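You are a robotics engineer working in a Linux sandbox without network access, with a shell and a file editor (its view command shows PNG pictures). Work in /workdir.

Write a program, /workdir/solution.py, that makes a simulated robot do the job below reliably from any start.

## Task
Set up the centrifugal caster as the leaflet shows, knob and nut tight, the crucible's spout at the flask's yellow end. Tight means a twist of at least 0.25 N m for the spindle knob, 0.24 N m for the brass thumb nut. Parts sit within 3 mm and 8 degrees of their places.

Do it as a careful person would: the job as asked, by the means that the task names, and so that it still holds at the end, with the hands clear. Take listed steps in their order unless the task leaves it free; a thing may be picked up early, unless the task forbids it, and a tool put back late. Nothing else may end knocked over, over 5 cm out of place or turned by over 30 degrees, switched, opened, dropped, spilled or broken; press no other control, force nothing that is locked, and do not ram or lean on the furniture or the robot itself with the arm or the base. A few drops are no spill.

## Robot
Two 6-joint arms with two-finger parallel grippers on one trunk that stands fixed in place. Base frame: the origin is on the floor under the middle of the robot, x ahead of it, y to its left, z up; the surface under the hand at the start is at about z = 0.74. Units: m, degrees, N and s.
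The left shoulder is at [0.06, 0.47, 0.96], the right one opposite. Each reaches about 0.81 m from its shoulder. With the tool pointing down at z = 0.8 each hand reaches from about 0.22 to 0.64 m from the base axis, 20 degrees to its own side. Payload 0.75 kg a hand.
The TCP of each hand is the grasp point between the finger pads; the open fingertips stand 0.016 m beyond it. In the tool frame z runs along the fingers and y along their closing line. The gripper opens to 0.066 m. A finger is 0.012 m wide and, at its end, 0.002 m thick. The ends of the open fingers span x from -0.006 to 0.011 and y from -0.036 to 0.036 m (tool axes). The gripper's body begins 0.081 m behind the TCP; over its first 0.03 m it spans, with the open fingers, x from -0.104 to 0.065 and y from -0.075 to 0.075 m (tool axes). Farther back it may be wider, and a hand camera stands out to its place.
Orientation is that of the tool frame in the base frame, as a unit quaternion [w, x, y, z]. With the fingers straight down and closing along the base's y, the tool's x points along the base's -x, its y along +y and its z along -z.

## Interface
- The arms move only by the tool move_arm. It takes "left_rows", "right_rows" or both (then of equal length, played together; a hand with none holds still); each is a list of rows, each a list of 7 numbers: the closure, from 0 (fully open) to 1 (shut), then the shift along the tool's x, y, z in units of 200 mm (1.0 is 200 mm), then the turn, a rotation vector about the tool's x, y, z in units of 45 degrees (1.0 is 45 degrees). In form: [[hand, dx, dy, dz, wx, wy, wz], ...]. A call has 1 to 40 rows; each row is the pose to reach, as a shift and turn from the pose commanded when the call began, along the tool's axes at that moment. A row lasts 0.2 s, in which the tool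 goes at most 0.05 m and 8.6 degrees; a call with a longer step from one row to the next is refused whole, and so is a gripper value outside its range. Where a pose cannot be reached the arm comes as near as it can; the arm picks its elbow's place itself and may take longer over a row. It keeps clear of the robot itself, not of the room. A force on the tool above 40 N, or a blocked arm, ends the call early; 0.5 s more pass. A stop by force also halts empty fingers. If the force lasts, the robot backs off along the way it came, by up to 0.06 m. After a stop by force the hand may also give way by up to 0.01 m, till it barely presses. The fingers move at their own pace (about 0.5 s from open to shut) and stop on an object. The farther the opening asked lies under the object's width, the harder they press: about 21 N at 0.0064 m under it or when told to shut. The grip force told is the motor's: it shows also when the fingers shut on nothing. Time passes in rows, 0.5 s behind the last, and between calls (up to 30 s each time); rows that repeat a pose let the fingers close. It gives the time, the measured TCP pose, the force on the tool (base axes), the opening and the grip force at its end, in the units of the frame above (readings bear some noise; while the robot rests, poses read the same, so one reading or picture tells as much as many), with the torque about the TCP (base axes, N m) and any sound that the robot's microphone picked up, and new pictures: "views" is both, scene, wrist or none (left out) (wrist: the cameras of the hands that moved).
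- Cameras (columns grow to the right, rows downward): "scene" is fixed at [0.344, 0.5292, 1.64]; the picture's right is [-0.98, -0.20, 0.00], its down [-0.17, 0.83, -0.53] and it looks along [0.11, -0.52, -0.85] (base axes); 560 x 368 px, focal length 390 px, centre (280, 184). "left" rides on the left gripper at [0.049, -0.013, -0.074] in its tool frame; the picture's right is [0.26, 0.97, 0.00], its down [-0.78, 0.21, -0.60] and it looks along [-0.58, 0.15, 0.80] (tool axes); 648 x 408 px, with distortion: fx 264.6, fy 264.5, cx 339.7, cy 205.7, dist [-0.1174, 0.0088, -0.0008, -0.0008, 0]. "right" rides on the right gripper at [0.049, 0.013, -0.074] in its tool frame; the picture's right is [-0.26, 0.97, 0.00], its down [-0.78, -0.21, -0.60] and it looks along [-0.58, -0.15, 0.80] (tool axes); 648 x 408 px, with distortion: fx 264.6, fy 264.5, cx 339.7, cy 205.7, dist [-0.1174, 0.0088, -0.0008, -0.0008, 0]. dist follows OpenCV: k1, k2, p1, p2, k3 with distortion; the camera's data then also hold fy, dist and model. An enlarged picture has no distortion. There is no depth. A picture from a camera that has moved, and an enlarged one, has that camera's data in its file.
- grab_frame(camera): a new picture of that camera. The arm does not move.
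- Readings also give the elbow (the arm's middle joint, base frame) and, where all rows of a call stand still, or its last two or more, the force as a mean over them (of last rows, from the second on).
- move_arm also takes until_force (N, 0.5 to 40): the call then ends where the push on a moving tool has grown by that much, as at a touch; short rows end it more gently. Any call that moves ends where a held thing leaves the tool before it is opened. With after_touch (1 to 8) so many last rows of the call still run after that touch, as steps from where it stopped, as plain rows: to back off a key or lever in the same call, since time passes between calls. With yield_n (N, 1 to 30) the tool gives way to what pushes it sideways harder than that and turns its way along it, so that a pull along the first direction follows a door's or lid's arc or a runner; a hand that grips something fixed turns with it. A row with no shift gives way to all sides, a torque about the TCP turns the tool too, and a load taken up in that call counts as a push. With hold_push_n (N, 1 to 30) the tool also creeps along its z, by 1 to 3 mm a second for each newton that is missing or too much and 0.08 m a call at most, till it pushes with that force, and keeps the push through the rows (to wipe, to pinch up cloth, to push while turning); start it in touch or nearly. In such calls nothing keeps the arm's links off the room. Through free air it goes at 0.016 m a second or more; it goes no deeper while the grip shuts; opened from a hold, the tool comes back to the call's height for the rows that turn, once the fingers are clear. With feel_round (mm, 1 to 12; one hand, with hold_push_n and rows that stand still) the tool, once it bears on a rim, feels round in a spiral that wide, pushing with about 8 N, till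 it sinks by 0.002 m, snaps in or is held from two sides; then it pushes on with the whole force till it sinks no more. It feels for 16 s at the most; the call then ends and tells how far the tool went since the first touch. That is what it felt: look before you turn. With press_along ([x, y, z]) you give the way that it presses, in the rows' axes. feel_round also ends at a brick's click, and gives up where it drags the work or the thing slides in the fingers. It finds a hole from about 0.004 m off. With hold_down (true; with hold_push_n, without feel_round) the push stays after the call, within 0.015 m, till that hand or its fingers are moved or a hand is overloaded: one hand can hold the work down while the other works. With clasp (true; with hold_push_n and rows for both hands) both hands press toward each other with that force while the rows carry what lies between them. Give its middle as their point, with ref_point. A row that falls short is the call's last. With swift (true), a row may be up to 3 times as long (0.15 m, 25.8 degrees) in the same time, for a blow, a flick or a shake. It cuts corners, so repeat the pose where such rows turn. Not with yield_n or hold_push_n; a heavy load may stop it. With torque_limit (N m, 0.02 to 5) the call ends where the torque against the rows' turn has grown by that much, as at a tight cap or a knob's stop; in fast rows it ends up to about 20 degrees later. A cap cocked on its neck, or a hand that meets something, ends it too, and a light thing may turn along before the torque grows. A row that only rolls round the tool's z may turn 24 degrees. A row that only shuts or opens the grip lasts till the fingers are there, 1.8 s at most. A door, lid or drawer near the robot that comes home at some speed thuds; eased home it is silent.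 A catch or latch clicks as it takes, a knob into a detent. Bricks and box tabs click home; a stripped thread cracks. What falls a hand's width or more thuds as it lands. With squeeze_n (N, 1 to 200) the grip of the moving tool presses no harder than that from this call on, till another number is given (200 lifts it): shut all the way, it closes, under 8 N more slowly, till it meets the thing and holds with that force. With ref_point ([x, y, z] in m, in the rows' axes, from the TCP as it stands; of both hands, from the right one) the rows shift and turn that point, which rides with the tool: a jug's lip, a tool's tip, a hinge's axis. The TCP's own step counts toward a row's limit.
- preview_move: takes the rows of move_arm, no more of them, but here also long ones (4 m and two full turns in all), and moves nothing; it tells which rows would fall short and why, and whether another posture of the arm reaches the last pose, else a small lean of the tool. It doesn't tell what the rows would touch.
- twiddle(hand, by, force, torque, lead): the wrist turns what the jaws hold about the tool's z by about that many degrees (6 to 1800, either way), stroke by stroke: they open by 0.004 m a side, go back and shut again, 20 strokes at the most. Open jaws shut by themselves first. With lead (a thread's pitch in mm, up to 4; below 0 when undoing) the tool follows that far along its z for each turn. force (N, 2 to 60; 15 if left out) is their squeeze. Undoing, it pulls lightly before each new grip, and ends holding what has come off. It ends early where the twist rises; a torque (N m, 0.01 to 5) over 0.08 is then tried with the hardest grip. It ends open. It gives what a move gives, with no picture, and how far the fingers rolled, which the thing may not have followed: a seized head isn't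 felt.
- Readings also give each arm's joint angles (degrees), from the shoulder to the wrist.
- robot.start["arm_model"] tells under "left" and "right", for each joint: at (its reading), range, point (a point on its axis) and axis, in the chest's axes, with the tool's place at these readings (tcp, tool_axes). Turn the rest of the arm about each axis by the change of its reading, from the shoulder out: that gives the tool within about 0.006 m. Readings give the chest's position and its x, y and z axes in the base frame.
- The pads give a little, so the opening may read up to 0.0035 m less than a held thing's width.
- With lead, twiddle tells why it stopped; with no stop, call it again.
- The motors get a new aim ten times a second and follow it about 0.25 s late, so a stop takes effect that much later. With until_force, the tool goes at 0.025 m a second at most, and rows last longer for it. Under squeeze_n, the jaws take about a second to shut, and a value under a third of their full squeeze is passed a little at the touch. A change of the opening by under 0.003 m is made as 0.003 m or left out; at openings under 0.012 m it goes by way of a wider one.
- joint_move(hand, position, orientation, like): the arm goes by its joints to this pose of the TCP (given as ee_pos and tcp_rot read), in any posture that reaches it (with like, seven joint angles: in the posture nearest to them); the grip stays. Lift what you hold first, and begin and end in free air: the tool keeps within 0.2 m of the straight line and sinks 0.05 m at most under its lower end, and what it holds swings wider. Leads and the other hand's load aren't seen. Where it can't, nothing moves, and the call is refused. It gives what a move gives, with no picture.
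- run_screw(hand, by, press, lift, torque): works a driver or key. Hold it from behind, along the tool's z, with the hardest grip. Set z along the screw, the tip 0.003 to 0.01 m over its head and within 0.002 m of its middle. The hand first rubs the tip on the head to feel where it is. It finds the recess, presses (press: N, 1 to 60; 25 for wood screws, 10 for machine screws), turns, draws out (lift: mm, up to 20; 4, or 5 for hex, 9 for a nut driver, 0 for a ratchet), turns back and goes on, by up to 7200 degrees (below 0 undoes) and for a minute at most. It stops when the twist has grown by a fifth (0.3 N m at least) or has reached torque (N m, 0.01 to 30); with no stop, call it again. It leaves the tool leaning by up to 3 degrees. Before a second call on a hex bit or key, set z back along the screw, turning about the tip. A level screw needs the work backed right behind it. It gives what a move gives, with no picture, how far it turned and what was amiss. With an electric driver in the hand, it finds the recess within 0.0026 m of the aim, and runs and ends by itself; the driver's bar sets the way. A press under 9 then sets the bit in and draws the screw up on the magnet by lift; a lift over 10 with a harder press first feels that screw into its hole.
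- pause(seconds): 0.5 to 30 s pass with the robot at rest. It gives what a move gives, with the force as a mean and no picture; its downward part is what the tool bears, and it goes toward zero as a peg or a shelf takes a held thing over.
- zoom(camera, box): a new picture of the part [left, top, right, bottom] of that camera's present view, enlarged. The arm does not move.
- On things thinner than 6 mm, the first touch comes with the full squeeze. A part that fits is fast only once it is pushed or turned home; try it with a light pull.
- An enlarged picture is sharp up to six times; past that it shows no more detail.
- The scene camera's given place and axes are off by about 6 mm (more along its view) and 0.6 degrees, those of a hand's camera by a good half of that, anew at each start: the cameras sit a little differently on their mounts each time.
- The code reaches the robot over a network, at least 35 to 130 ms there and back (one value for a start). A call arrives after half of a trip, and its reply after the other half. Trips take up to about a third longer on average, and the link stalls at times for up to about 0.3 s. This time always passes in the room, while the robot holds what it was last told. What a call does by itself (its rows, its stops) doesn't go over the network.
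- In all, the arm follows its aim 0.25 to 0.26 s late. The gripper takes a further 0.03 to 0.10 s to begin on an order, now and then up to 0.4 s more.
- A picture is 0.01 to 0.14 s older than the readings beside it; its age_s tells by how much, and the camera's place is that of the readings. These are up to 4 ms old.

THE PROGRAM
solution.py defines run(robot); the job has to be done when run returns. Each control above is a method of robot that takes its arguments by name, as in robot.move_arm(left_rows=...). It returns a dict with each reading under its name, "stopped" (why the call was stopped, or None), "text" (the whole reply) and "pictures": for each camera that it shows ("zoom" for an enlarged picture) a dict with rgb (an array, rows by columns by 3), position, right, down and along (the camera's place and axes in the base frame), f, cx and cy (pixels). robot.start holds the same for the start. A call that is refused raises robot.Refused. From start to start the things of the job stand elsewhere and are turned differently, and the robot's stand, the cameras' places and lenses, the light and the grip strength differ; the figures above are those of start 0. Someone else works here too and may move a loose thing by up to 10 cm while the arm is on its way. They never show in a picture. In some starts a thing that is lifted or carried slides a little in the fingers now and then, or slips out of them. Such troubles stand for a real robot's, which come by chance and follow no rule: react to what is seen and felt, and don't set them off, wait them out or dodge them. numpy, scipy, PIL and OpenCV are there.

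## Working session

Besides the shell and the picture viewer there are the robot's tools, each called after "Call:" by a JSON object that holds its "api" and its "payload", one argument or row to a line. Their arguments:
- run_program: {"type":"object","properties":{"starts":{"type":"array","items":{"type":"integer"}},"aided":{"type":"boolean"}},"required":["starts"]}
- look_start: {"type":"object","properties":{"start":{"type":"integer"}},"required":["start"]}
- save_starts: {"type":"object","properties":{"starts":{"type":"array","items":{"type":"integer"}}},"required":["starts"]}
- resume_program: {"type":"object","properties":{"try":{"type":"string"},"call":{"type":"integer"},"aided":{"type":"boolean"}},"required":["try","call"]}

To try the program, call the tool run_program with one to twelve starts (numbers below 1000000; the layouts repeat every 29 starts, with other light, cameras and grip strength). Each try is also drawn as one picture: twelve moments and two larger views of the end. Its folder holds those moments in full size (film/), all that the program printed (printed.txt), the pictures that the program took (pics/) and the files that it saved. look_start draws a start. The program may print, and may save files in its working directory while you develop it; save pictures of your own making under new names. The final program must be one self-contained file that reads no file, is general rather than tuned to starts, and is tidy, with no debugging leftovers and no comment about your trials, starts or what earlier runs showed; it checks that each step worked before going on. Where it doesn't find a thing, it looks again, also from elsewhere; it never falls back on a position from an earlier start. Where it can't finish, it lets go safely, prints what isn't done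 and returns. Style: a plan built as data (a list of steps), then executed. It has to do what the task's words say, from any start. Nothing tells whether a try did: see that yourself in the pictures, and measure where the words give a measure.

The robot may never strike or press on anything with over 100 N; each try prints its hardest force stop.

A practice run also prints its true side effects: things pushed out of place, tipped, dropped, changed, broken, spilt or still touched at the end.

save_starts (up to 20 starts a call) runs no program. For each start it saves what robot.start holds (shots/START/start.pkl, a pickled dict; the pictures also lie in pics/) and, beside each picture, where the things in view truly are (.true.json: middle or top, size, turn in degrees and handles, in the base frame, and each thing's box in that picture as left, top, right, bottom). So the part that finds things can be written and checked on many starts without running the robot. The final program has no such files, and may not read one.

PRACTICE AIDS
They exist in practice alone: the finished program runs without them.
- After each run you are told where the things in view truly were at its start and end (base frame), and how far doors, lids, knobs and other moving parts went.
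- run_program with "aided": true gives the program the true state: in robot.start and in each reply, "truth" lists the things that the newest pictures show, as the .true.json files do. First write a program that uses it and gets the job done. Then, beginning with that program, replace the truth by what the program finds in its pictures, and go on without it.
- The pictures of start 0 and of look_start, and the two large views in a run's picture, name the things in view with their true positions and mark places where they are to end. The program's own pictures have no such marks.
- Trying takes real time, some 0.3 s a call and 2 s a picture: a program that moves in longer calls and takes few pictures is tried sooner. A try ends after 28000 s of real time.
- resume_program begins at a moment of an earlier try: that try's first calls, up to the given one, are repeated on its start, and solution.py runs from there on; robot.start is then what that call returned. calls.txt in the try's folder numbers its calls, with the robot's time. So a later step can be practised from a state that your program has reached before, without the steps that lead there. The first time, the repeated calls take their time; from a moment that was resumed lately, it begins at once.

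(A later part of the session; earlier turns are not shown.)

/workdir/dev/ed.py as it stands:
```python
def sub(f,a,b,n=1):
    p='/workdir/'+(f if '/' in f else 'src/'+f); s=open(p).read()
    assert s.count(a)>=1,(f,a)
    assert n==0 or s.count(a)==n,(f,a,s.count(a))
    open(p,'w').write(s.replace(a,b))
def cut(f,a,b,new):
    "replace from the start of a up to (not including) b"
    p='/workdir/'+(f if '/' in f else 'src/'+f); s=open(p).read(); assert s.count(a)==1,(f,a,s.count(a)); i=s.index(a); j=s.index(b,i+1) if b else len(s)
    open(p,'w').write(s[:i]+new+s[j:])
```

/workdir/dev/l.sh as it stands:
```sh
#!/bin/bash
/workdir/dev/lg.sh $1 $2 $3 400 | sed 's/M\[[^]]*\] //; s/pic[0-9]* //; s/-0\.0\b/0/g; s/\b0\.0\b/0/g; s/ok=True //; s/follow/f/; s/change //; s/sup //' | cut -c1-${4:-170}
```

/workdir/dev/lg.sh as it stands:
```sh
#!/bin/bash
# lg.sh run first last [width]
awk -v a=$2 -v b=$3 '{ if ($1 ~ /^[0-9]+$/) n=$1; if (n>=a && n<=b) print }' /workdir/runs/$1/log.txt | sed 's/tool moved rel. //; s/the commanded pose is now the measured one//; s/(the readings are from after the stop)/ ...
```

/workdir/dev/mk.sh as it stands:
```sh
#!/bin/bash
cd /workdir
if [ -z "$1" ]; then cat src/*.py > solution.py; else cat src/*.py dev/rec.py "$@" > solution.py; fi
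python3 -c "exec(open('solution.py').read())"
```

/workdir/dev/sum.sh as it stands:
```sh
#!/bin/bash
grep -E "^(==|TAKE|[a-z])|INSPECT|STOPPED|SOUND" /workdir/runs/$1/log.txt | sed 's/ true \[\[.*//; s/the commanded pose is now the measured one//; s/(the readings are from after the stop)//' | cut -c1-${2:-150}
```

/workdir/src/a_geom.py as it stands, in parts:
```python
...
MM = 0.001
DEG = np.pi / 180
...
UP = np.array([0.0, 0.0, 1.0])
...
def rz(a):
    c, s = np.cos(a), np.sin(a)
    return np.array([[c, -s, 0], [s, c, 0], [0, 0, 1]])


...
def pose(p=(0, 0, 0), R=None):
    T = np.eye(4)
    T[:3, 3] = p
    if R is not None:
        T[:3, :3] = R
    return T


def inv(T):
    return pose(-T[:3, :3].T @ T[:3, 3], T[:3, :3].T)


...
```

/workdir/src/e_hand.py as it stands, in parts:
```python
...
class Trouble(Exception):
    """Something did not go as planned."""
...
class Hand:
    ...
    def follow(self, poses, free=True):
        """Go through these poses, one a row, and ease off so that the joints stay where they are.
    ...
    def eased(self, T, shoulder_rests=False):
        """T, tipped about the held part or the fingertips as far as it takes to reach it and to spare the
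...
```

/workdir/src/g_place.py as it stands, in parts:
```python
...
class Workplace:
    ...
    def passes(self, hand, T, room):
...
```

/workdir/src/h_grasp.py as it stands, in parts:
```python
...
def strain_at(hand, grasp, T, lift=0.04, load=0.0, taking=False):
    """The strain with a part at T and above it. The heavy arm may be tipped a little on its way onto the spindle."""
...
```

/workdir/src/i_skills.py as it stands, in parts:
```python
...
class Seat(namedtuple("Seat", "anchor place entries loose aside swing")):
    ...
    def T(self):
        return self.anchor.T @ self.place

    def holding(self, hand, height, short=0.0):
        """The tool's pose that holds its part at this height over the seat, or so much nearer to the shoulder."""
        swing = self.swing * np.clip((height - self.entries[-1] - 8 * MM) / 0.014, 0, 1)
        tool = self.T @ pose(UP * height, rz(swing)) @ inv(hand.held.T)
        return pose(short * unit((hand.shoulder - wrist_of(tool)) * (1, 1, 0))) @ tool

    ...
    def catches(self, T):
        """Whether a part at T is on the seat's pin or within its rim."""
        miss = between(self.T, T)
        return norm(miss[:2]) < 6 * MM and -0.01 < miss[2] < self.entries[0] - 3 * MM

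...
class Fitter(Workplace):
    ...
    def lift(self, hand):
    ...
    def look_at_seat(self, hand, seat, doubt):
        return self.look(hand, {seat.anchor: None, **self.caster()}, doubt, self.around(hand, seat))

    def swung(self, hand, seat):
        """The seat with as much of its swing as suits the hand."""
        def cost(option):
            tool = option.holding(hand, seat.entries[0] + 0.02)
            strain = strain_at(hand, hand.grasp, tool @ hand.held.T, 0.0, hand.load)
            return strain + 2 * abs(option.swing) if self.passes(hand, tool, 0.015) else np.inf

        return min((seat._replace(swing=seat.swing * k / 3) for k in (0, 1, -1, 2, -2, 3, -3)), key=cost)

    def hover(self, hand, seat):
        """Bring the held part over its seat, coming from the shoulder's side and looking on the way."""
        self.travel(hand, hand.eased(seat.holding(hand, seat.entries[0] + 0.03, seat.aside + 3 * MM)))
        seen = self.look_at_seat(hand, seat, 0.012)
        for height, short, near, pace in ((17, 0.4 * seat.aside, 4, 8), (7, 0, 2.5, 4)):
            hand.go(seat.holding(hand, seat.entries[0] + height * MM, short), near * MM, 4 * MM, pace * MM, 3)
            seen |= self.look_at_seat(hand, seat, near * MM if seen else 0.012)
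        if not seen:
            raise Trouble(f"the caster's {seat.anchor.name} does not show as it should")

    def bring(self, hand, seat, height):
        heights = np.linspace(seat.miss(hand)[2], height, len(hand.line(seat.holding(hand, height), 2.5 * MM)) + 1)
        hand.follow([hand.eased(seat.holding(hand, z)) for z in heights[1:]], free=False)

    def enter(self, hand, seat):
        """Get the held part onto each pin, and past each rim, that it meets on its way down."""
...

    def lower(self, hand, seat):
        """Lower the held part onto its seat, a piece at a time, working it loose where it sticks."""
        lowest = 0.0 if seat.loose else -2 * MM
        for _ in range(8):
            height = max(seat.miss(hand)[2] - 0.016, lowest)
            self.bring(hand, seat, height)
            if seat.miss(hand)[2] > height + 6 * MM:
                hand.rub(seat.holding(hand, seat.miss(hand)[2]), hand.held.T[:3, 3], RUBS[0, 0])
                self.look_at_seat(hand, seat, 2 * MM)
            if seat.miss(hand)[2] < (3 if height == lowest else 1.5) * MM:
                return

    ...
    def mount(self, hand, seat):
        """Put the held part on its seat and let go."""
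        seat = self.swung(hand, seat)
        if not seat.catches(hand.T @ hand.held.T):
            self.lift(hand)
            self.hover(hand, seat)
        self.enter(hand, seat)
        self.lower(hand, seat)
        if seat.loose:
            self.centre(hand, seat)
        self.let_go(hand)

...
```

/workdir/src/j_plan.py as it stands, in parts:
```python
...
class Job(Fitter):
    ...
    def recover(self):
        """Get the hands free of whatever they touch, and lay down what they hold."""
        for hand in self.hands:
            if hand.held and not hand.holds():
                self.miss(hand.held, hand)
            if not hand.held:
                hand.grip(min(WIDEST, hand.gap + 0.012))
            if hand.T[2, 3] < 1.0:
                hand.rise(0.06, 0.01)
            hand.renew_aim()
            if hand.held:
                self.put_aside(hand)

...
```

View /workdir/dev/a.png

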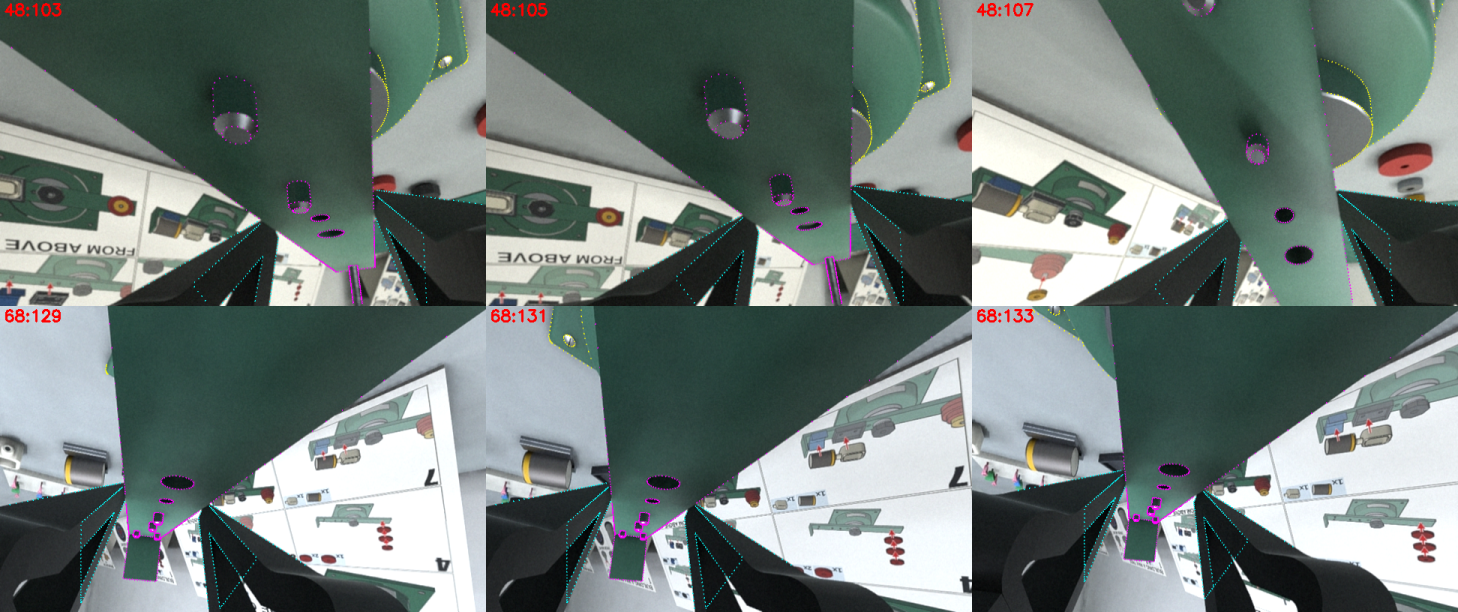

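```bash
cd /workdir; cp -r src bak/src_05; cat > /tmp/e.py <<'EOF'
import sys; sys.path.insert(0,'/workdir/dev')
from ed import *
f='src/i_skills.py'
sub(f,'''        swing = self.swing * np.clip((height - self.entries[-1] - 8 * MM) / 0.014, 0, 1)
        tool = self.T @ pose(UP * height, rz(swing)) @ inv(hand.held.T)
''','''        tool = self.T @ pose(UP * height) @ inv(hand.held.T)
''')
sub(f,'''    def holding(self, hand, height, short=0.0):
''','''    def turned(self, angle):
        return self._replace(place=self.place @ pose(R=rz(angle)))

    def holding(self, hand, height, short=0.0):
''')
cut(f,'    def swung(self, hand, seat):','    def hover(self, hand, seat):','')
sub(f,'''        if not seen:
            raise Trouble(f"the caster's''','''        if not (seen or seat.aside):
            raise Trouble(f"the caster's''')
sub(f,'''    def lower(self, hand, seat):
''','''    def swing_in(self, hand, seat):
        """Get the held part onto its first pin turned as suits the hand, and turn it back above the second."""
        def cost(angle):
            tool = seat.turned(angle).holding(hand, seat.entries[0] + 0.02)
            strain = strain_at(hand, hand.grasp, tool @ hand.held.T, 0.0, hand.load)
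            return strain + 2 * abs(angle) if self.passes(hand, tool, 0.015) else np.inf

        swing = min((seat.swing * k / 3 for k in (0, 1, -1, 2, -2, 3, -3)), key=cost)
        first, height = seat.turned(swing)._replace(entries=seat.entries[:1]), seat.entries[1] + 5 * MM
        self.hover(hand, first)
        self.enter(hand, first)
        self.bring(hand, first, height)
        self.look_at_seat(hand, seat, 2 * MM)
        for angles in np.linspace(swing, 0, round(abs(swing) / (8 * DEG)) * 8).reshape(-1, 8):
            hand.follow([hand.eased(seat.turned(angle).holding(hand, height)) for angle in angles], free=False)
            self.look_at_seat(hand, seat, 2 * MM)

    def lower(self, hand, seat):
''')
sub(f,'''        seat = self.swung(hand, seat)
        if not seat.catches(hand.T @ hand.held.T):
            self.lift(hand)
            self.hover(hand, seat)
''','''        if not seat.catches(hand.T @ hand.held.T):
            self.lift(hand)
            (self.swing_in if seat.swing else self.hover)(hand, seat)
''')
f='src/j_plan.py'
sub(f,'''            if hand.T[2, 3] < 1.0:
                hand.rise''','''            if hand.T[2, 3] < 1.0 and not (self.base and self.passes(hand, hand.T, 0.019)):
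                hand.rise''')
EOF
python3 /tmp/e.py; cat dev/ed.py; dev/mk.sh dev/full.py; cat dev/rec.py
```

```text
def sub(f,a,b,n=1):
    p='/workdir/'+(f if '/' in f else 'src/'+f); s=open(p).read()
    assert s.count(a)>=1,(f,a)
    assert n==0 or s.count(a)==n,(f,a,s.count(a))
    open(p,'w').write(s.replace(a,b))
def cut(f,a,b,new):
    "replace from the start of a up to (not including) b"
    p='/workdir/'+(f if '/' in f else 'src/'+f); s=open(p).read(); assert s.count(a)==1,(f,a,s.count(a)); i=s.index(a); j=s.index(b,i+1) if b else len(s)
    open(p,'w').write(s[:i]+new+s[j:])

import pickle, sys, time, traceback, glob, os
np.set_printoptions(precision=4,suppress=True,linewidth=170)
TKIND={'caster arm':'arm','spindle collar':'collar','large counterweight':'large weight','small counterweight':'small weight','crucible carriage':'carriage','crucible':'crucible','flask cradle':'cradle','plaster flask':'flask','spindle knob':'knob','brass thumb nut':'nut'}
class Rec:
    def __init__(s,robot):
        s.robot=robot; s.log=[('start',{},s.strip(robot.start))]; s.start=robot.start; s.Refused=robot.Refused; s.out=sys.stdout; sys.stdout=open('log.txt','w',buffering=1); s.truth={}; s.time=0; s.note(robot.start); s.npic=0; s.call0=0
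    def strip(s,r):
        r=dict(r); r['pictures']={c:{k:v for k,v in p.items() if k!='rgb'} for c,p in r.get('pictures',{}).items()}; return r
    def note(s,r):
        s.time=r.get('time',s.time); s.last=r
    def __getattr__(s,n):
        def f(**k):
            r=getattr(s.robot,n)(**k); s.log.append((n,dict(k),s.strip(r))); s.note(r)
            if r.get('pictures'): s.npic+=1
            if 'out of reach' in r['text']: print('   STOPPED (not really) out of reach')
            if n=='joint_move': print(f'  {s.n} JUMP')
            if r.get('stopped'): print('   STOPPED',n,r['stopped'])
            for l in r['text'].split('\n'):
                if 'sound' in l or 'heard' in l: print('   SOUND',l)
            return r
        return f
    @property
    def n(s): return len(s.log)-1+s.call0
    def tag(s,**k): s.log[-1][2].update(k)
    def save(s): pickle.dump(s.log,open('log.pkl','wb'))
    def tr(s,name): return ' '.join(f"[{t['centre']} y{t['yaw']} t{t['tilt']} z{t['foot_top_z']}]" for t in s.last.get('truth',[]) if TKIND.get(t['name'])==name)
def _ids():
    d={id(v):('g',k) for k,v in globals().items() if isinstance(v,type) and v.__module__==Rec.__module__ or k in ('Grasp','Move','Solid','Task')}
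    d[id(R)]=('g','R')
    for k,v in KINDS.items(): d[id(v)]=('k',k); d[id(v.shape)]=('s',k)
    return d
def keep(P,label):
    d=_ids()
    class Pk(pickle.Pickler):
        def persistent_id(s,o): return d.get(id(o))
    Pk(open(f'state_{R.n}.pkl','wb')).dump(P); print(f'== {label}: call {R.n} t={R.time}')
def restore(run,call):
    class Up(pickle.Unpickler):
        def persistent_load(s,p): return globals()[p[1]] if p[0]=='g' else KINDS[p[1]] if p[0]=='k' else KINDS[p[1]].shape
    R.call0=call
    return Up(open(f'/workdir/runs/{run}/state_{call}.pkl','rb')).load()
def f1(v,s=1): return '('+' '.join(f'{x*s:.1f}' for x in v)+')'
def dpose(A,B): return f1(B[:3,3]-A[:3,3],1e3)+f1(rotvec(B[:3,:3]@A[:3,:3].T),1/DEG)
def ft(h): return f"F{f1(h.reply[h.side+'_wrist_force'])} M{h.reply[h.side+'_ft_torque']} gap {h.gap*1e3:.1f}/{h.reply[h.side+'_gripper_force']}"
def _wrap(cls,name):
    def deco(g):
        old=getattr(cls,name); setattr(cls,name,lambda *a,**k:g(old,*a,**k))
    return deco
@_wrap(Hand,'follow')
def _(old,h,poses,*a,**k):
    try: return old(h,poses,*a,**k)
    finally: print(f'  {R.n} {h.side[0]} follow {len(poses)} to {f1(poses[-1][:3,3],1e3)} miss {dpose(poses[-1],h.T)} {ft(h)}')
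@_wrap(Hand,'rub')
def _(old,h,T,point,r):
    a=apply(h.T,point)-apply(T,point); old(h,T,point,r); print(f'  {R.n} {h.side[0]} rub {r*1e3:.1f} {f1(a,1e3)}->{f1(apply(h.T,point)-apply(T,point),1e3)} tilt {tilt_of(h.T@h.held.T)/DEG:.1f} {ft(h)}')
@_wrap(Hand,'grip')
def _(old,h,o,*a,**k):
    n=R.n; old(h,o,*a,**k)
    if R.n>n: print(f'  {R.n} {h.side[0]} grip {o*1e3:.0f} {ft(h)}')
@_wrap(Workplace,'measure')
def _(old,P,h,pic,free,*a,**k):
    b=next(iter(free)); rel=inv(h.T)@b.T; T0=h.T; B0=b.T; ok=old(P,h,pic,free,*a,**k)
    R.log[-1][2].setdefault('fits',[]).append((h.T,h.mount,[(x.name,x.T,x.held) for x in list(free)+[h.held]*bool(h.held)],h.gap))
    print(f'  {R.n} {h.side[0]} pic{R.npic} {b.name} ok={ok} sup {b.support:.2f}/{b.seen} tool moved rel. {dpose(T0,B0@inv(b.T)@h.T)}'); return ok
@_wrap(Workplace,'find_held')
def _(old,P,h,pic):
    b=h.held; T0=b.T
    try: old(P,h,pic)
    finally:
        R.log[-1][2].setdefault('fits',[]).append((h.T,h.mount,[(b.name,b.T,True)],h.gap))
        print(f'  {R.n} {h.side[0]} pic{R.npic} held {b.name} sup {b.support:.2f}/{b.seen} change {dpose(T0,b.T)} at {f1((h.T@b.T)[:3,3],1e3)} tilt {tilt_of(h.T@b.T)/DEG:.1f} true {R.tr(b.name)}')
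def run(robot):
    global R
    R=Rec(robot)
    try: main(R)
    except Exception: traceback.print_exc(file=sys.stdout); print(traceback.format_exc().splitlines()[-1],file=R.out)
    finally: R.save()
```

```bash
cd /workdir; sed -i 's/LAST=4/LAST=99/' dev/full.py; dev/mk.sh dev/full.py
```

```text
(no output)
```

Call:
{"api": "run_program", "payload": {
  "starts": [68,48,58,50,59,55],
  "aided": true
}}

```text
start 68: the program ran to its end; ended at 1671 s after 1058 calls; force stops 1, the hardest at 40 N; side effects: none; picture: runs/029_start68/film.png
truly, at the start (base frame, m): caster arm middle [0.506, -0.059, 0.773], turned 172.0 degrees; spindle collar middle [0.41, 0.105, 0.745], turned 72.0 degrees; large counterweight middle [0.387, 0.207, 0.746], turned -103.0 degrees; large counterweight middle [0.627, 0.355, 0.746], turned 32.0 degrees; small counterweight middle [0.642, 0.212, 0.746], turned -53.0 degrees; crucible carriage middle [0.669, -0.221, 0.748], turned 143.0 degrees; crucible middle [0.447, -0.27, 0.758], turned 85.0 degrees; flask cradle middle [0.392, -0.181, 0.752], turned 30.0 degrees; plaster flask middle [0.565, -0.224, 0.771], turned -70.0 degrees; spindle knob middle [0.553, 0.2, 0.75], turned -77.0 degrees; brass thumb nut middle [0.392, 0.328, 0.747], turned 77.0 degrees; flask rest middle [0.565, -0.224, 0.746], turned -70.0 degrees; pink wax ring middle [0.45, -0.415, 0.765], turned 0.0 degrees; pink wax ring middle [0.5, -0.415, 0.765], turned 0.0 degrees; pink wax ring middle [0.55, -0.415, 0.765], turned 0.0 degrees; green wax ring middle [0.45, -0.465, 0.764], turned 0.0 degrees
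truly, at the end (base frame, m): caster arm middle [0.605, 0.039, 0.835], turned -90.0 degrees; spindle collar middle [0.605, 0.056, 0.819], turned -166.0 degrees; large counterweight middle [0.606, 0.175, 0.832], turned -25.0 degrees; large counterweight middle [0.606, 0.175, 0.82], turned 14.0 degrees; small counterweight middle [0.605, 0.174, 0.844], turned -74.0 degrees; crucible carriage middle [0.606, -0.014, 0.822], turned 90.0 degrees; crucible middle [0.607, -0.02, 0.84], turned -89.0 degrees; flask cradle middle [0.606, -0.087, 0.826], turned 88.0 degrees; plaster flask middle [0.606, -0.086, 0.848], turned 178.0 degrees; spindle knob middle [0.605, 0.055, 0.834], turned -172.0 degrees; brass thumb nut middle [0.605, 0.175, 0.857], turned 151.0 degrees; pink wax ring middle [0.45, -0.415, 0.765], turned 0.0 degrees; green wax ring middle [0.45, -0.465, 0.764], turned 0.0 degrees; pink wax ring middle [0.45, -0.515, 0.765], turned 0.0 degrees; pink wax ring middle [0.5, -0.415, 0.765], turned 0.0 degrees; blue wax ring middle [0.5, -0.465, 0.764], turned 0.0 degrees
[116] fit arm: the arm is not where it was
[504] fit small weight: the left arm stopped: stopped in row 5 (left hand): the held thing left the tool; the comm
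[872] fit crucible: the crucible does not sit right
[895] fit crucible: the right hand was held up
[1001] fit flask: the caster's arm does not show as it should
steps 16/16 calls 1058 pics 313 t=1671 real 2478 cpu 102

start 48: the program ran to its end; ended at 1536 s after 933 calls; force stops 0; side effects: none; picture: runs/029_start48/film.png
truly, at the start (base frame, m): caster arm middle [0.408, 0.019, 0.773], turned -81.0 degrees; spindle collar middle [0.484, 0.253, 0.745], turned 133.0 degrees; large counterweight middle [0.384, 0.24, 0.746], turned -146.0 degrees; large counterweight middle [0.512, 0.169, 0.746], turned 156.0 degrees; small counterweight middle [0.647, 0.158, 0.746], turned 137.0 degrees; crucible carriage middle [0.508, -0.121, 0.748], turned -113.0 degrees; crucible middle [0.452, -0.308, 0.758], turned 177.0 degrees; flask cradle middle [0.652, -0.296, 0.752], turned 170.0 degrees; plaster flask middle [0.529, -0.223, 0.771], turned -78.0 degrees; spindle knob middle [0.613, 0.281, 0.75], turned -91.0 degrees; brass thumb nut middle [0.46, 0.32, 0.747], turned -85.0 degrees; flask rest middle [0.529, -0.222, 0.746], turned -78.0 degrees
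truly, at the end (base frame, m): caster arm middle [0.605, -0.011, 0.835], turned -90.0 degrees; spindle collar middle [0.606, 0.005, 0.819], turned 44.0 degrees; large counterweight middle [0.605, 0.125, 0.832], turned 135.0 degrees; large counterweight middle [0.604, 0.124, 0.82], turned 105.0 degrees; small counterweight middle [0.604, 0.125, 0.844], turned 134.0 degrees; crucible carriage middle [0.606, -0.062, 0.822], turned -89.0 degrees; crucible middle [0.606, -0.068, 0.84], turned -89.0 degrees; flask cradle middle [0.606, -0.137, 0.826], turned -87.0 degrees; plaster flask middle [0.606, -0.135, 0.848], turned -177.0 degrees; spindle knob middle [0.605, 0.005, 0.834], turned -70.0 degrees; brass thumb nut middle [0.604, 0.125, 0.857], turned 132.0 degrees; pink wax ring middle [0.45, -0.465, 0.765], turned 0.0 degrees; green wax ring middle [0.45, -0.515, 0.764], turned 0.0 degrees; pink wax ring middle [0.45, -0.565, 0.765], turned 0.0 degrees; pink wax ring middle [0.5, -0.465, 0.765], turned 0.0 degrees; blue wax ring middle [0.5, -0.515, 0.764], turned 0.0 degrees
[74] make room for arm: the carriage is not where it was
[902] fit flask: the flask does not sit right
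steps 16/16 calls 933 pics 267 t=1536 real 2253 cpu 71

start 58: the program ran to its end; ended at 1193 s after 738 calls; force stops 0; side effects: none; picture: runs/029_start58/film.png
truly, at the start (base frame, m): caster arm middle [0.359, 0.116, 0.773], turned -87.0 degrees; spindle collar middle [0.604, 0.298, 0.745], turned -92.0 degrees; large counterweight middle [0.46, 0.178, 0.746], turned 74.0 degrees; large counterweight middle [0.675, 0.251, 0.746], turned 68.0 degrees; small counterweight middle [0.518, 0.269, 0.746], turned 152.0 degrees; crucible carriage middle [0.369, -0.235, 0.748], turned 160.0 degrees; crucible middle [0.459, -0.217, 0.758], turned 124.0 degrees; flask cradle middle [0.518, -0.313, 0.752], turned 103.0 degrees; plaster flask middle [0.684, -0.201, 0.771], turned -126.0 degrees; spindle knob middle [0.515, 0.348, 0.75], turned 70.0 degrees; brass thumb nut middle [0.446, 0.288, 0.747], turned -137.0 degrees; pink wax ring middle [0.4, -0.415, 0.765], turned 0.0 degrees; pink wax ring middle [0.45, -0.415, 0.765], turned 0.0 degrees; pink wax ring middle [0.5, -0.415, 0.765], turned 0.0 degrees; green wax ring middle [0.4, -0.465, 0.764], turned 0.0 degrees; blue wax ring middle [0.45, -0.465, 0.764], turned 0.0 degrees
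truly, at the end (base frame, m): caster arm middle [0.555, 0.038, 0.835], turned -90.0 degrees; spindle collar middle [0.554, 0.054, 0.819], turned -88.0 degrees; large counterweight middle [0.554, 0.174, 0.82], turned 89.0 degrees; large counterweight middle [0.555, 0.174, 0.832], turned 31.0 degrees; small counterweight middle [0.555, 0.174, 0.844], turned 144.0 degrees; crucible carriage middle [0.556, -0.014, 0.822], turned -90.0 degrees; crucible middle [0.556, -0.023, 0.84], turned -90.0 degrees; flask cradle middle [0.556, -0.088, 0.826], turned -93.0 degrees; plaster flask middle [0.556, -0.088, 0.848], turned 177.0 degrees; spindle knob middle [0.555, 0.055, 0.834], turned 58.0 degrees; brass thumb nut middle [0.554, 0.174, 0.857], turned -179.0 degrees; pink wax ring middle [0.4, -0.415, 0.765], turned 0.0 degrees; green wax ring middle [0.4, -0.465, 0.764], turned 0.0 degrees; pink wax ring middle [0.4, -0.515, 0.765], turned 0.0 degrees; pink wax ring middle [0.45, -0.415, 0.765], turned 0.0 degrees; blue wax ring middle [0.45, -0.465, 0.764], turned 0.0 degrees
[674] fit flask: the caster's arm does not show as it should
steps 16/16 calls 738 pics 226 t=1193 real 1711 cpu 53

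start 50: the program ran to its end; ended at 1177 s after 723 calls; force stops 0; side effects: none; picture: runs/029_start50/film.png
truly, at the start (base frame, m): caster arm middle [0.294, -0.084, 0.773], turned 90.0 degrees; spindle collar middle [0.378, 0.03, 0.745], turned 103.0 degrees; large counterweight middle [0.671, 0.211, 0.746], turned 16.0 degrees; large counterweight middle [0.592, 0.102, 0.746], turned 44.0 degrees; small counterweight middle [0.501, 0.049, 0.746], turned 36.0 degrees; crucible carriage middle [0.415, -0.263, 0.748], turned 158.0 degrees; crucible middle [0.38, -0.388, 0.758], turned -115.0 degrees; flask cradle middle [0.371, -0.058, 0.752], turned 131.0 degrees; plaster flask middle [0.555, -0.41, 0.771], turned -107.0 degrees; spindle knob middle [0.389, 0.176, 0.75], turned -125.0 degrees; brass thumb nut middle [0.31, 0.222, 0.747], turned -52.0 degrees; flask rest middle [0.555, -0.409, 0.746], turned -107.0 degrees
truly, at the end (base frame, m): caster arm middle [0.505, -0.111, 0.835], turned -90.0 degrees; spindle collar middle [0.505, -0.095, 0.819], turned 91.0 degrees; large counterweight middle [0.504, 0.024, 0.832], turned -1.0 degrees; large counterweight middle [0.505, 0.024, 0.82], turned 60.0 degrees; small counterweight middle [0.505, 0.025, 0.844], turned 1.0 degrees; crucible carriage middle [0.506, -0.164, 0.822], turned 91.0 degrees; crucible middle [0.506, -0.172, 0.84], turned -89.0 degrees; flask cradle middle [0.506, -0.237, 0.826], turned 91.0 degrees; plaster flask middle [0.506, -0.237, 0.848], turned -179.0 degrees; spindle knob middle [0.505, -0.095, 0.834], turned 156.0 degrees; brass thumb nut middle [0.505, 0.025, 0.857], turned 164.0 degrees; pink wax ring middle [0.35, -0.565, 0.765],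 turned 0.0 degrees; pink wax ring middle [0.4, -0.565, 0.765], turned 0.0 degrees; green wax ring middle [0.35, -0.615, 0.764], turned 0.0 degrees; pink wax ring middle [0.45, -0.565, 0.765], turned 0.0 degrees; pink wax ring middle [0.35, -0.665, 0.765], turned 0.0 degrees
steps 16/16 calls 723 pics 214 t=1177 real 1731 cpu 55

start 59: the program ran to its end; ended at 1331 s after 769 calls; force stops 0; side effects: none; picture: runs/029_start59/film.png
truly, at the start (base frame, m): caster arm middle [0.347, -0.23, 0.773], turned -88.0 degrees; spindle collar middle [0.478, 0.042, 0.745], turned -64.0 degrees; large counterweight middle [0.596, 0.197, 0.746], turned -74.0 degrees; large counterweight middle [0.563, 0.047, 0.746], turned 76.0 degrees; small counterweight middle [0.373, 0.05, 0.746], turned -116.0 degrees; crucible carriage middle [0.463, -0.256, 0.748], turned 98.0 degrees; crucible middle [0.493, -0.365, 0.758], turned -105.0 degrees; flask cradle middle [0.645, -0.111, 0.752], turned -30.0 degrees; plaster flask middle [0.612, -0.334, 0.771], turned -83.0 degrees; spindle knob middle [0.356, 0.171, 0.75], turned 116.0 degrees; brass thumb nut middle [0.276, 0.089, 0.747], turned -81.0 degrees; flask rest middle [0.612, -0.334, 0.746], turned -83.0 degrees; pink wax ring middle [0.4, -0.565, 0.765], turned 0.0 degrees; pink wax ring middle [0.35, -0.565, 0.765], turned 0.0 degrees; pink wax ring middle [0.45, -0.565, 0.765], turned 0.0 degrees; green wax ring middle [0.5, -0.565, 0.764], turned 0.0 degrees
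truly, at the end (base frame, m): caster arm middle [0.505, -0.111, 0.835], turned -90.0 degrees; spindle collar middle [0.504, -0.096, 0.819], turned -111.0 degrees; large counterweight middle [0.505, 0.025, 0.832], turned -109.0 degrees; large counterweight middle [0.505, 0.024, 0.82], turned 52.0 degrees; small counterweight middle [0.503, 0.025, 0.844], turned -136.0 degrees; crucible carriage middle [0.505, -0.164, 0.822], turned 90.0 degrees; crucible middle [0.505, -0.171, 0.84], turned -90.0 degrees; flask cradle middle [0.506, -0.237, 0.826], turned 90.0 degrees; plaster flask middle [0.506, -0.236, 0.848], turned 180.0 degrees; spindle knob middle [0.505, -0.095, 0.834], turned 93.0 degrees; pink wax ring middle [0.35, -0.565, 0.765], turned 0.0 degrees; pink wax ring middle [0.4, -0.565, 0.765], turned 0.0 degrees; green wax ring middle [0.35, -0.615, 0.764], turned 0.0 degrees; pink wax ring middle [0.45, -0.565, 0.765], turned 0.0 degrees; blue wax ring middle [0.4, -0.615, 0.764], turned 0.0 degrees; green wax ring middle [0.5, -0.565, 0.764], turned 0.0 degrees
[71] make room for arm: the carriage is not where it was
[77] make room for arm: the large weight is not where it was
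[96] make room for arm: something lies where the collar was to be laid
[126] make room for arm: the large weight is not where it was
[154] fit arm: the arm is not where it was
[400] fit large weight: the large weight is not where it was
steps 16/16 calls 769 pics 253 t=1331 real 1889 cpu 82

start 55: the program ran to its end; ended at 1956 s after 1031 calls; force stops 0; side effects: none; picture: runs/029_start55/film.png
truly, at the start (base frame, m): caster arm middle [0.359, -0.002, 0.773], turned -89.0 degrees; spindle collar middle [0.492, 0.188, 0.745], turned -2.0 degrees; large counterweight middle [0.337, 0.36, 0.746], turned 14.0 degrees; large counterweight middle [0.659, 0.299, 0.746], turned 94.0 degrees; small counterweight middle [0.541, 0.25, 0.746], turned -12.0 degrees; crucible carriage middle [0.462, -0.085, 0.748], turned 117.0 degrees; crucible middle [0.494, -0.286, 0.758], turned -41.0 degrees; flask cradle middle [0.436, 0.12, 0.752], turned -146.0 degrees; plaster flask middle [0.654, -0.164, 0.771], turned -74.0 degrees; spindle knob middle [0.41, 0.246, 0.75], turned 1.0 degrees; brass thumb nut middle [0.347, 0.238, 0.747], turned -52.0 degrees; pink wax ring middle [0.4, -0.415, 0.765], turned 0.0 degrees; flask rest middle [0.654, -0.164, 0.746], turned -74.0 degrees; pink wax ring middle [0.45, -0.415, 0.765], turned 0.0 degrees
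truly, at the end (base frame, m): caster arm middle [0.556, 0.039, 0.835], turned -89.0 degrees; spindle collar middle [0.556, 0.055, 0.819], turned -88.0 degrees; large counterweight middle [0.553, 0.174, 0.832], turned 107.0 degrees; large counterweight middle [0.553, 0.174, 0.82], turned 83.0 degrees; small counterweight middle [0.553, 0.174, 0.844], turned 7.0 degrees; crucible carriage middle [0.462, -0.085, 0.748], turned 117.0 degrees; crucible middle [0.494, -0.286, 0.758], turned -41.0 degrees; flask cradle middle [0.567, -0.076, 0.831], turned -94.0 degrees; plaster flask middle [0.451, -0.201, 0.765], turned -151.0 degrees; spindle knob middle [0.555, 0.055, 0.834], turned 49.0 degrees; brass thumb nut middle [0.553, 0.175, 0.857], turned -45.0 degrees; pink wax ring middle [0.4, -0.415, 0.765], turned 0.0 degrees; green wax ring middle [0.4, -0.465, 0.764], turned 0.0 degrees; pink wax ring middle [0.4, -0.515, 0.765], turned 0.0 degrees; pink wax ring middle [0.45, -0.415, 0.765], turned 0.0 degrees; blue wax ring middle [0.45, -0.465, 0.764], turned 0.0 degrees
[623] fit cradle: the cradle does not show on its seat
[726] fit cradle: no cradle is to be seen
[777] fit cradle: no cradle is to be seen
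[827] fit cradle: no cradle is to be seen
[879] fit cradle: no cradle is to be seen
[929] fit cradle: no cradle is to be seen
[979] fit cradle: no cradle is to be seen
[1029] fit cradle: no cradle is to be seen
steps 12/16 calls 1031 pics 350 t=1956 real 2480 cpu 125
```

```bash
cd /workdir; dev/sum.sh 029_start55 | sed -n '/tighten nut/,$p' | head -12;  dev/l.sh 029_start55 575 625 200
```

```text
== DONE tighten nut: call 583 t=1013.3
TAKE cradle r cost 4.3 w56 lean 44 cant 0 slant 0 at (440.0 121.6 740.0) to (566.6 -83.7 814.2)
fit the cradle: the cradle does not show on its seat
== RECOVER: call 623 t=1089.7
fit the cradle: no cradle is to be seen
== RECOVER: call 726 t=1301.5
fit the cradle: no cradle is to be seen
== RECOVER: call 777 t=1406.1
fit the cradle: no cradle is to be seen
== RECOVER: call 827 t=1513.7
fit the cradle: no cradle is to be seen
== RECOVER: call 879 t=1622.7
  575 swing -8 M 0.34 gap 29.5
  576 swing -8 M 0.34 gap 29.7
  577 swing -8 M 0.21 gap 30.0
  578 swing -8 M 0.11 gap 29.7
  579 swing -8 M 0.34 gap 29.5
  580 swing -8 M 0.36 gap 29.7
  581 swing -7 M 0.25 gap 30.0
  582 l grip 48 F(6.8 -4.4 0.6) gap 48.0/0
  583 l f 5 to (555.5 177.1 894.3) miss (0 0.2 6.9)(-0.1 -0.4 0.3) F(-11.9 7.5 -3.1) gap 48.0/0.1
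== DONE tighten nut: call 583 t=1013.3
TAKE cradle r cost 4.3 w56 lean 44 cant 0 slant 0 at (440.0 121.6 740.0) to (566.6 -83.7 814.2)
  584 r grip 66 F(-0.8 0.8 -0.6) gap 66.0/0.1
  585 l f 23 to (280.0 420.0 1060.0) miss (-0.9 0.8 -0.1)(0 -0.2 0.2) F(-1.8 -0.5 -1.8) gap 48.0/0.1
  586 r f 23 to (436.4 119.1 821.8) miss (0.7 -2.0 0.3)(-0.2 0.1 0.1) F(-1.3 -3.7 1.3) gap 66.0/0.1
  587 r cradle 1.00/261 (-4.5 2.8 3.8)(0.7 -0.3 0.9)
  588 r f 5 to (441.6 118.2 785.8) miss (2.0 0 -0.4)(-0.2 0.1 -0.2) F(-3.4 -6.9 0.5) gap 66.0/0
  589 r cradle 0.91/337 (-0.3 0.2 0.6)(0 0 0)
  590 r f 3 to (441.8 118.0 765.8) miss (-0.7 -0.7 -5.4)(-0.5 -0.1 0.2) F(-4.3 -6.7 1.2) gap 66.0/0.2
  591 r f 1 to (441.8 118.0 765.8) miss (-0.4 -0.7 -5.3)(-0.2 0.4 0.1) F(-2.7 -7.9 -0.5) gap 66.0/0.1
  592 r f 1 to (441.8 118.0 765.8) miss (0.5 -0.2 -4.0)(0 0 0) F(0.9 0.2 -0.9) gap 66.0/0
  593 r f 1 to (441.8 118.0 765.8) miss (0.8 -1.2 -0.6)(-0.1 -0.1 -0.2) F(-0.5 1.7 -2.2) gap 66.0/0
  594 r cradle 0.89/337 (-0.4 0.1 -0.2)(0 0 0)
  595 r f 2 to (442.2 117.8 761.8) miss (0.5 0.4 4.4)(0.2 -0.3 0.1) F(-2.3 -7.4 1.4) gap 66.0/0
  596 r f 2 to (442.2 117.8 761.8) miss (0.2 1.0 0.8)(0.1 0.2 0) F(-3.5 -7.5 0.1) gap 66.0/0
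  597 r grip 0 F(-3.2 -8.1 0.3) gap 55.5/24.2
  598 r f 3 to (442.8 119.0 785.2) miss (0.2 0.5 -0.3)(0.1 -0.2 -0.1) F(3.5 6.8 -1.8) gap 55.5/23.6
  599 r held cradle 0.86/337 (0.7 0 -0.7)(-0.2 0.3 0) at (445.4 121.1 761.7) tilt 0.1 true [[0.436, 0.121, 0.774] y-146.0 t0 z[0.761, 0.786]]
  600 r f 8 to (443.5 119.8 924.9) miss (-0.7 1.0 1.8)(0.2 -0.3 0) F(-0.2 -0.4 -2.0) gap 55.5/23.9
  601 r f 19 to (563.8 -87.5 874.4) miss (-0.3 -0.3 -1.0)(-0.1 0.1 0.1) F(-6.3 -2.8 -2.6) gap 55.5/23.5
  602 r held cradle 0.84/256 (0.3 0 -0.1)(-0.1 0.2 -0.1) at (564.0 -85.3 850.0) tilt 0.2 true [[0.555, -0.086, 0.858] y-88.0 t1 z[0.845, 0.871]]
  602 r arm 0.72/230 (-1.8 -5.2 -1.2)(-0.5 0.3 0.2)
  603 r f 2 to (566.0 -85.8 861.4) miss (0.8 0.6 1.3)(0.1 -0.1 0) F(-1.3 -0.5 -0.6) gap 55.5/24.1
  604 r held cradle 0.71/23 (4.5 4.4 5.2)(-0.2 6.5 -3.3) at (562.8 -82.1 832.5) tilt 6.8 true [[0.56, -0.078, 0.849] y-89.0 t1 z[0.836, 0.862]]
  604 r arm 0.71/215 (2.1 1.8 -0.3)(-0.1 0.2 0.5)
  605 r f 3 to (569.7 -89.8 857.6) miss (-0.2 0.5 0.3)(-0.1 0 0) F(8.5 3.0 -2.1) gap 55.5/24.2
  606 r held cradle 0.71/23 (0 0 0)(0 0 0) at (564.6 -82.7 828.3) tilt 0.3 true [[0.562, -0.082, 0.845] y-92.0 t7 z[0.829, 0.861]]
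  606 r arm ok=False 0.58/26 (0 0 0)(0 0 0)
  607 r rub 3.5 (0.2 0.9 6.7)->(0.1 1.3 -3.0) tilt 0.8 F(1.5 0.9 4.8) gap 55.5/24.1
  608 r held cradle 0.71/23 (0 0 0)(0 0 0) at (564.9 -81.8 818.3) tilt 0.7 true [[0.563, -0.081, 0.835] y-93.0 t8 z[0.818, 0.851]]
  608 r arm ok=False 1.00/28 (0 0 0)(0 0 0)
  609 r f 3 to (569.7 -89.7 841.6) miss (0.1 0.3 5.9)(0.7 0 -0.4) F(1.1 -0.5 0.8) gap 55.5/24.3
  610 r f 3 to (569.7 -89.7 841.6) miss (1.3 0.8 5.9)(0.4 -0.2 -0.1) F(-1.4 0.8 2.4) gap 55.5/24.5
  611 r f 3 to (569.7 -89.7 841.6) miss (1.5 0.6 5.8)(0.7 -0.1 -0.3) F(4.4 1.9 3.1) gap 55.5/24.1
  612 r f 3 to (569.7 -89.7 841.6) miss (2.0 1.1 5.9)(0.9 -0.3 -0.5) F(-3.3 -1.4 3.0) gap 55.5/23.8
  613 r f 3 to (569.7 -89.7 841.6) miss (2.2 1.1 5.9)(0.3 -0.6 -0.2) F(-0.9 0.5 -0.4) gap 55.5/23.8
  614 r f 3 to (569.7 -89.7 841.6) miss (2.2 0.4 6.2)(0.4 -0.4 -0.2) F(0.2 0.3 0) gap 55.5/23.9
  615 r rub 3.5 (2.4 0.7 0)->(2.2 0.1 0) tilt 0.4 F(-0.1 -0.2 4.9) gap 55.5/24.5
  616 r held cradle 0.71/23 (0 0 0)(0 0 0) at (566.9 -83.1 817.9) tilt 0.4 true [[0.565, -0.082, 0.834] y-92.0 t7 z[0.818, 0.85]]
  616 r arm ok=False 1.00/28 (0 0 0)(0 0 0)
  617 r f 3 to (569.7 -89.7 841.6) miss (1.3 -0.3 5.6)(0.5 -0.2 -0.5) F(-7.3 -4.2 1.5) gap 55.5/23.9
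  618 r f 3 to (569.7 -89.7 841.6) miss (3.8 0.8 5.8)(0.5 -0.8 -0.1) F(6.5 3.2 0.7) gap 55.5/24.2
  619 r grip 66 F(6.0 3.1 0.1) gap 66.0/0.1
  620 r f 5 to (573.4 -88.9 872.2) miss (-2.7 -0.6 -3.4)(0 0.4 -0.1) F(11.3 5.3 -2.1) gap 66.0/0.1
  621 r f 5 to (570.8 -89.5 893.8) miss (0 -0.1 -0.7)(0.1 0.2 0) F(-1.1 -0.7 -1.2) gap 66.0/0.1
  622 r f 5 to (570.8 -89.7 918.1) miss (-0.8 -0.1 -1.8)(0 0.3 0) F(11.5 4.9 -0.5) gap 66.0/0
  623 r f 5 to (570.0 -89.8 941.3) miss (0 0.2 0.6)(0.1 0 0.1) F(-1.9 -0.1 -1.9) gap 66.0/0.1
fit the cradle: the cradle does not show on its seat
== RECOVER: call 623 t=1089.7
  624 l grip 60 F(0.7 0.2 0.1) gap 60.0/0.1
  625 r f 28 to (470.0 -150.0 1020.0) miss (1.8 -1.2 1.1)(0.1 -0.1 -0.1) F(-2.7 -1.8 -2.1) gap 66.0/0
```

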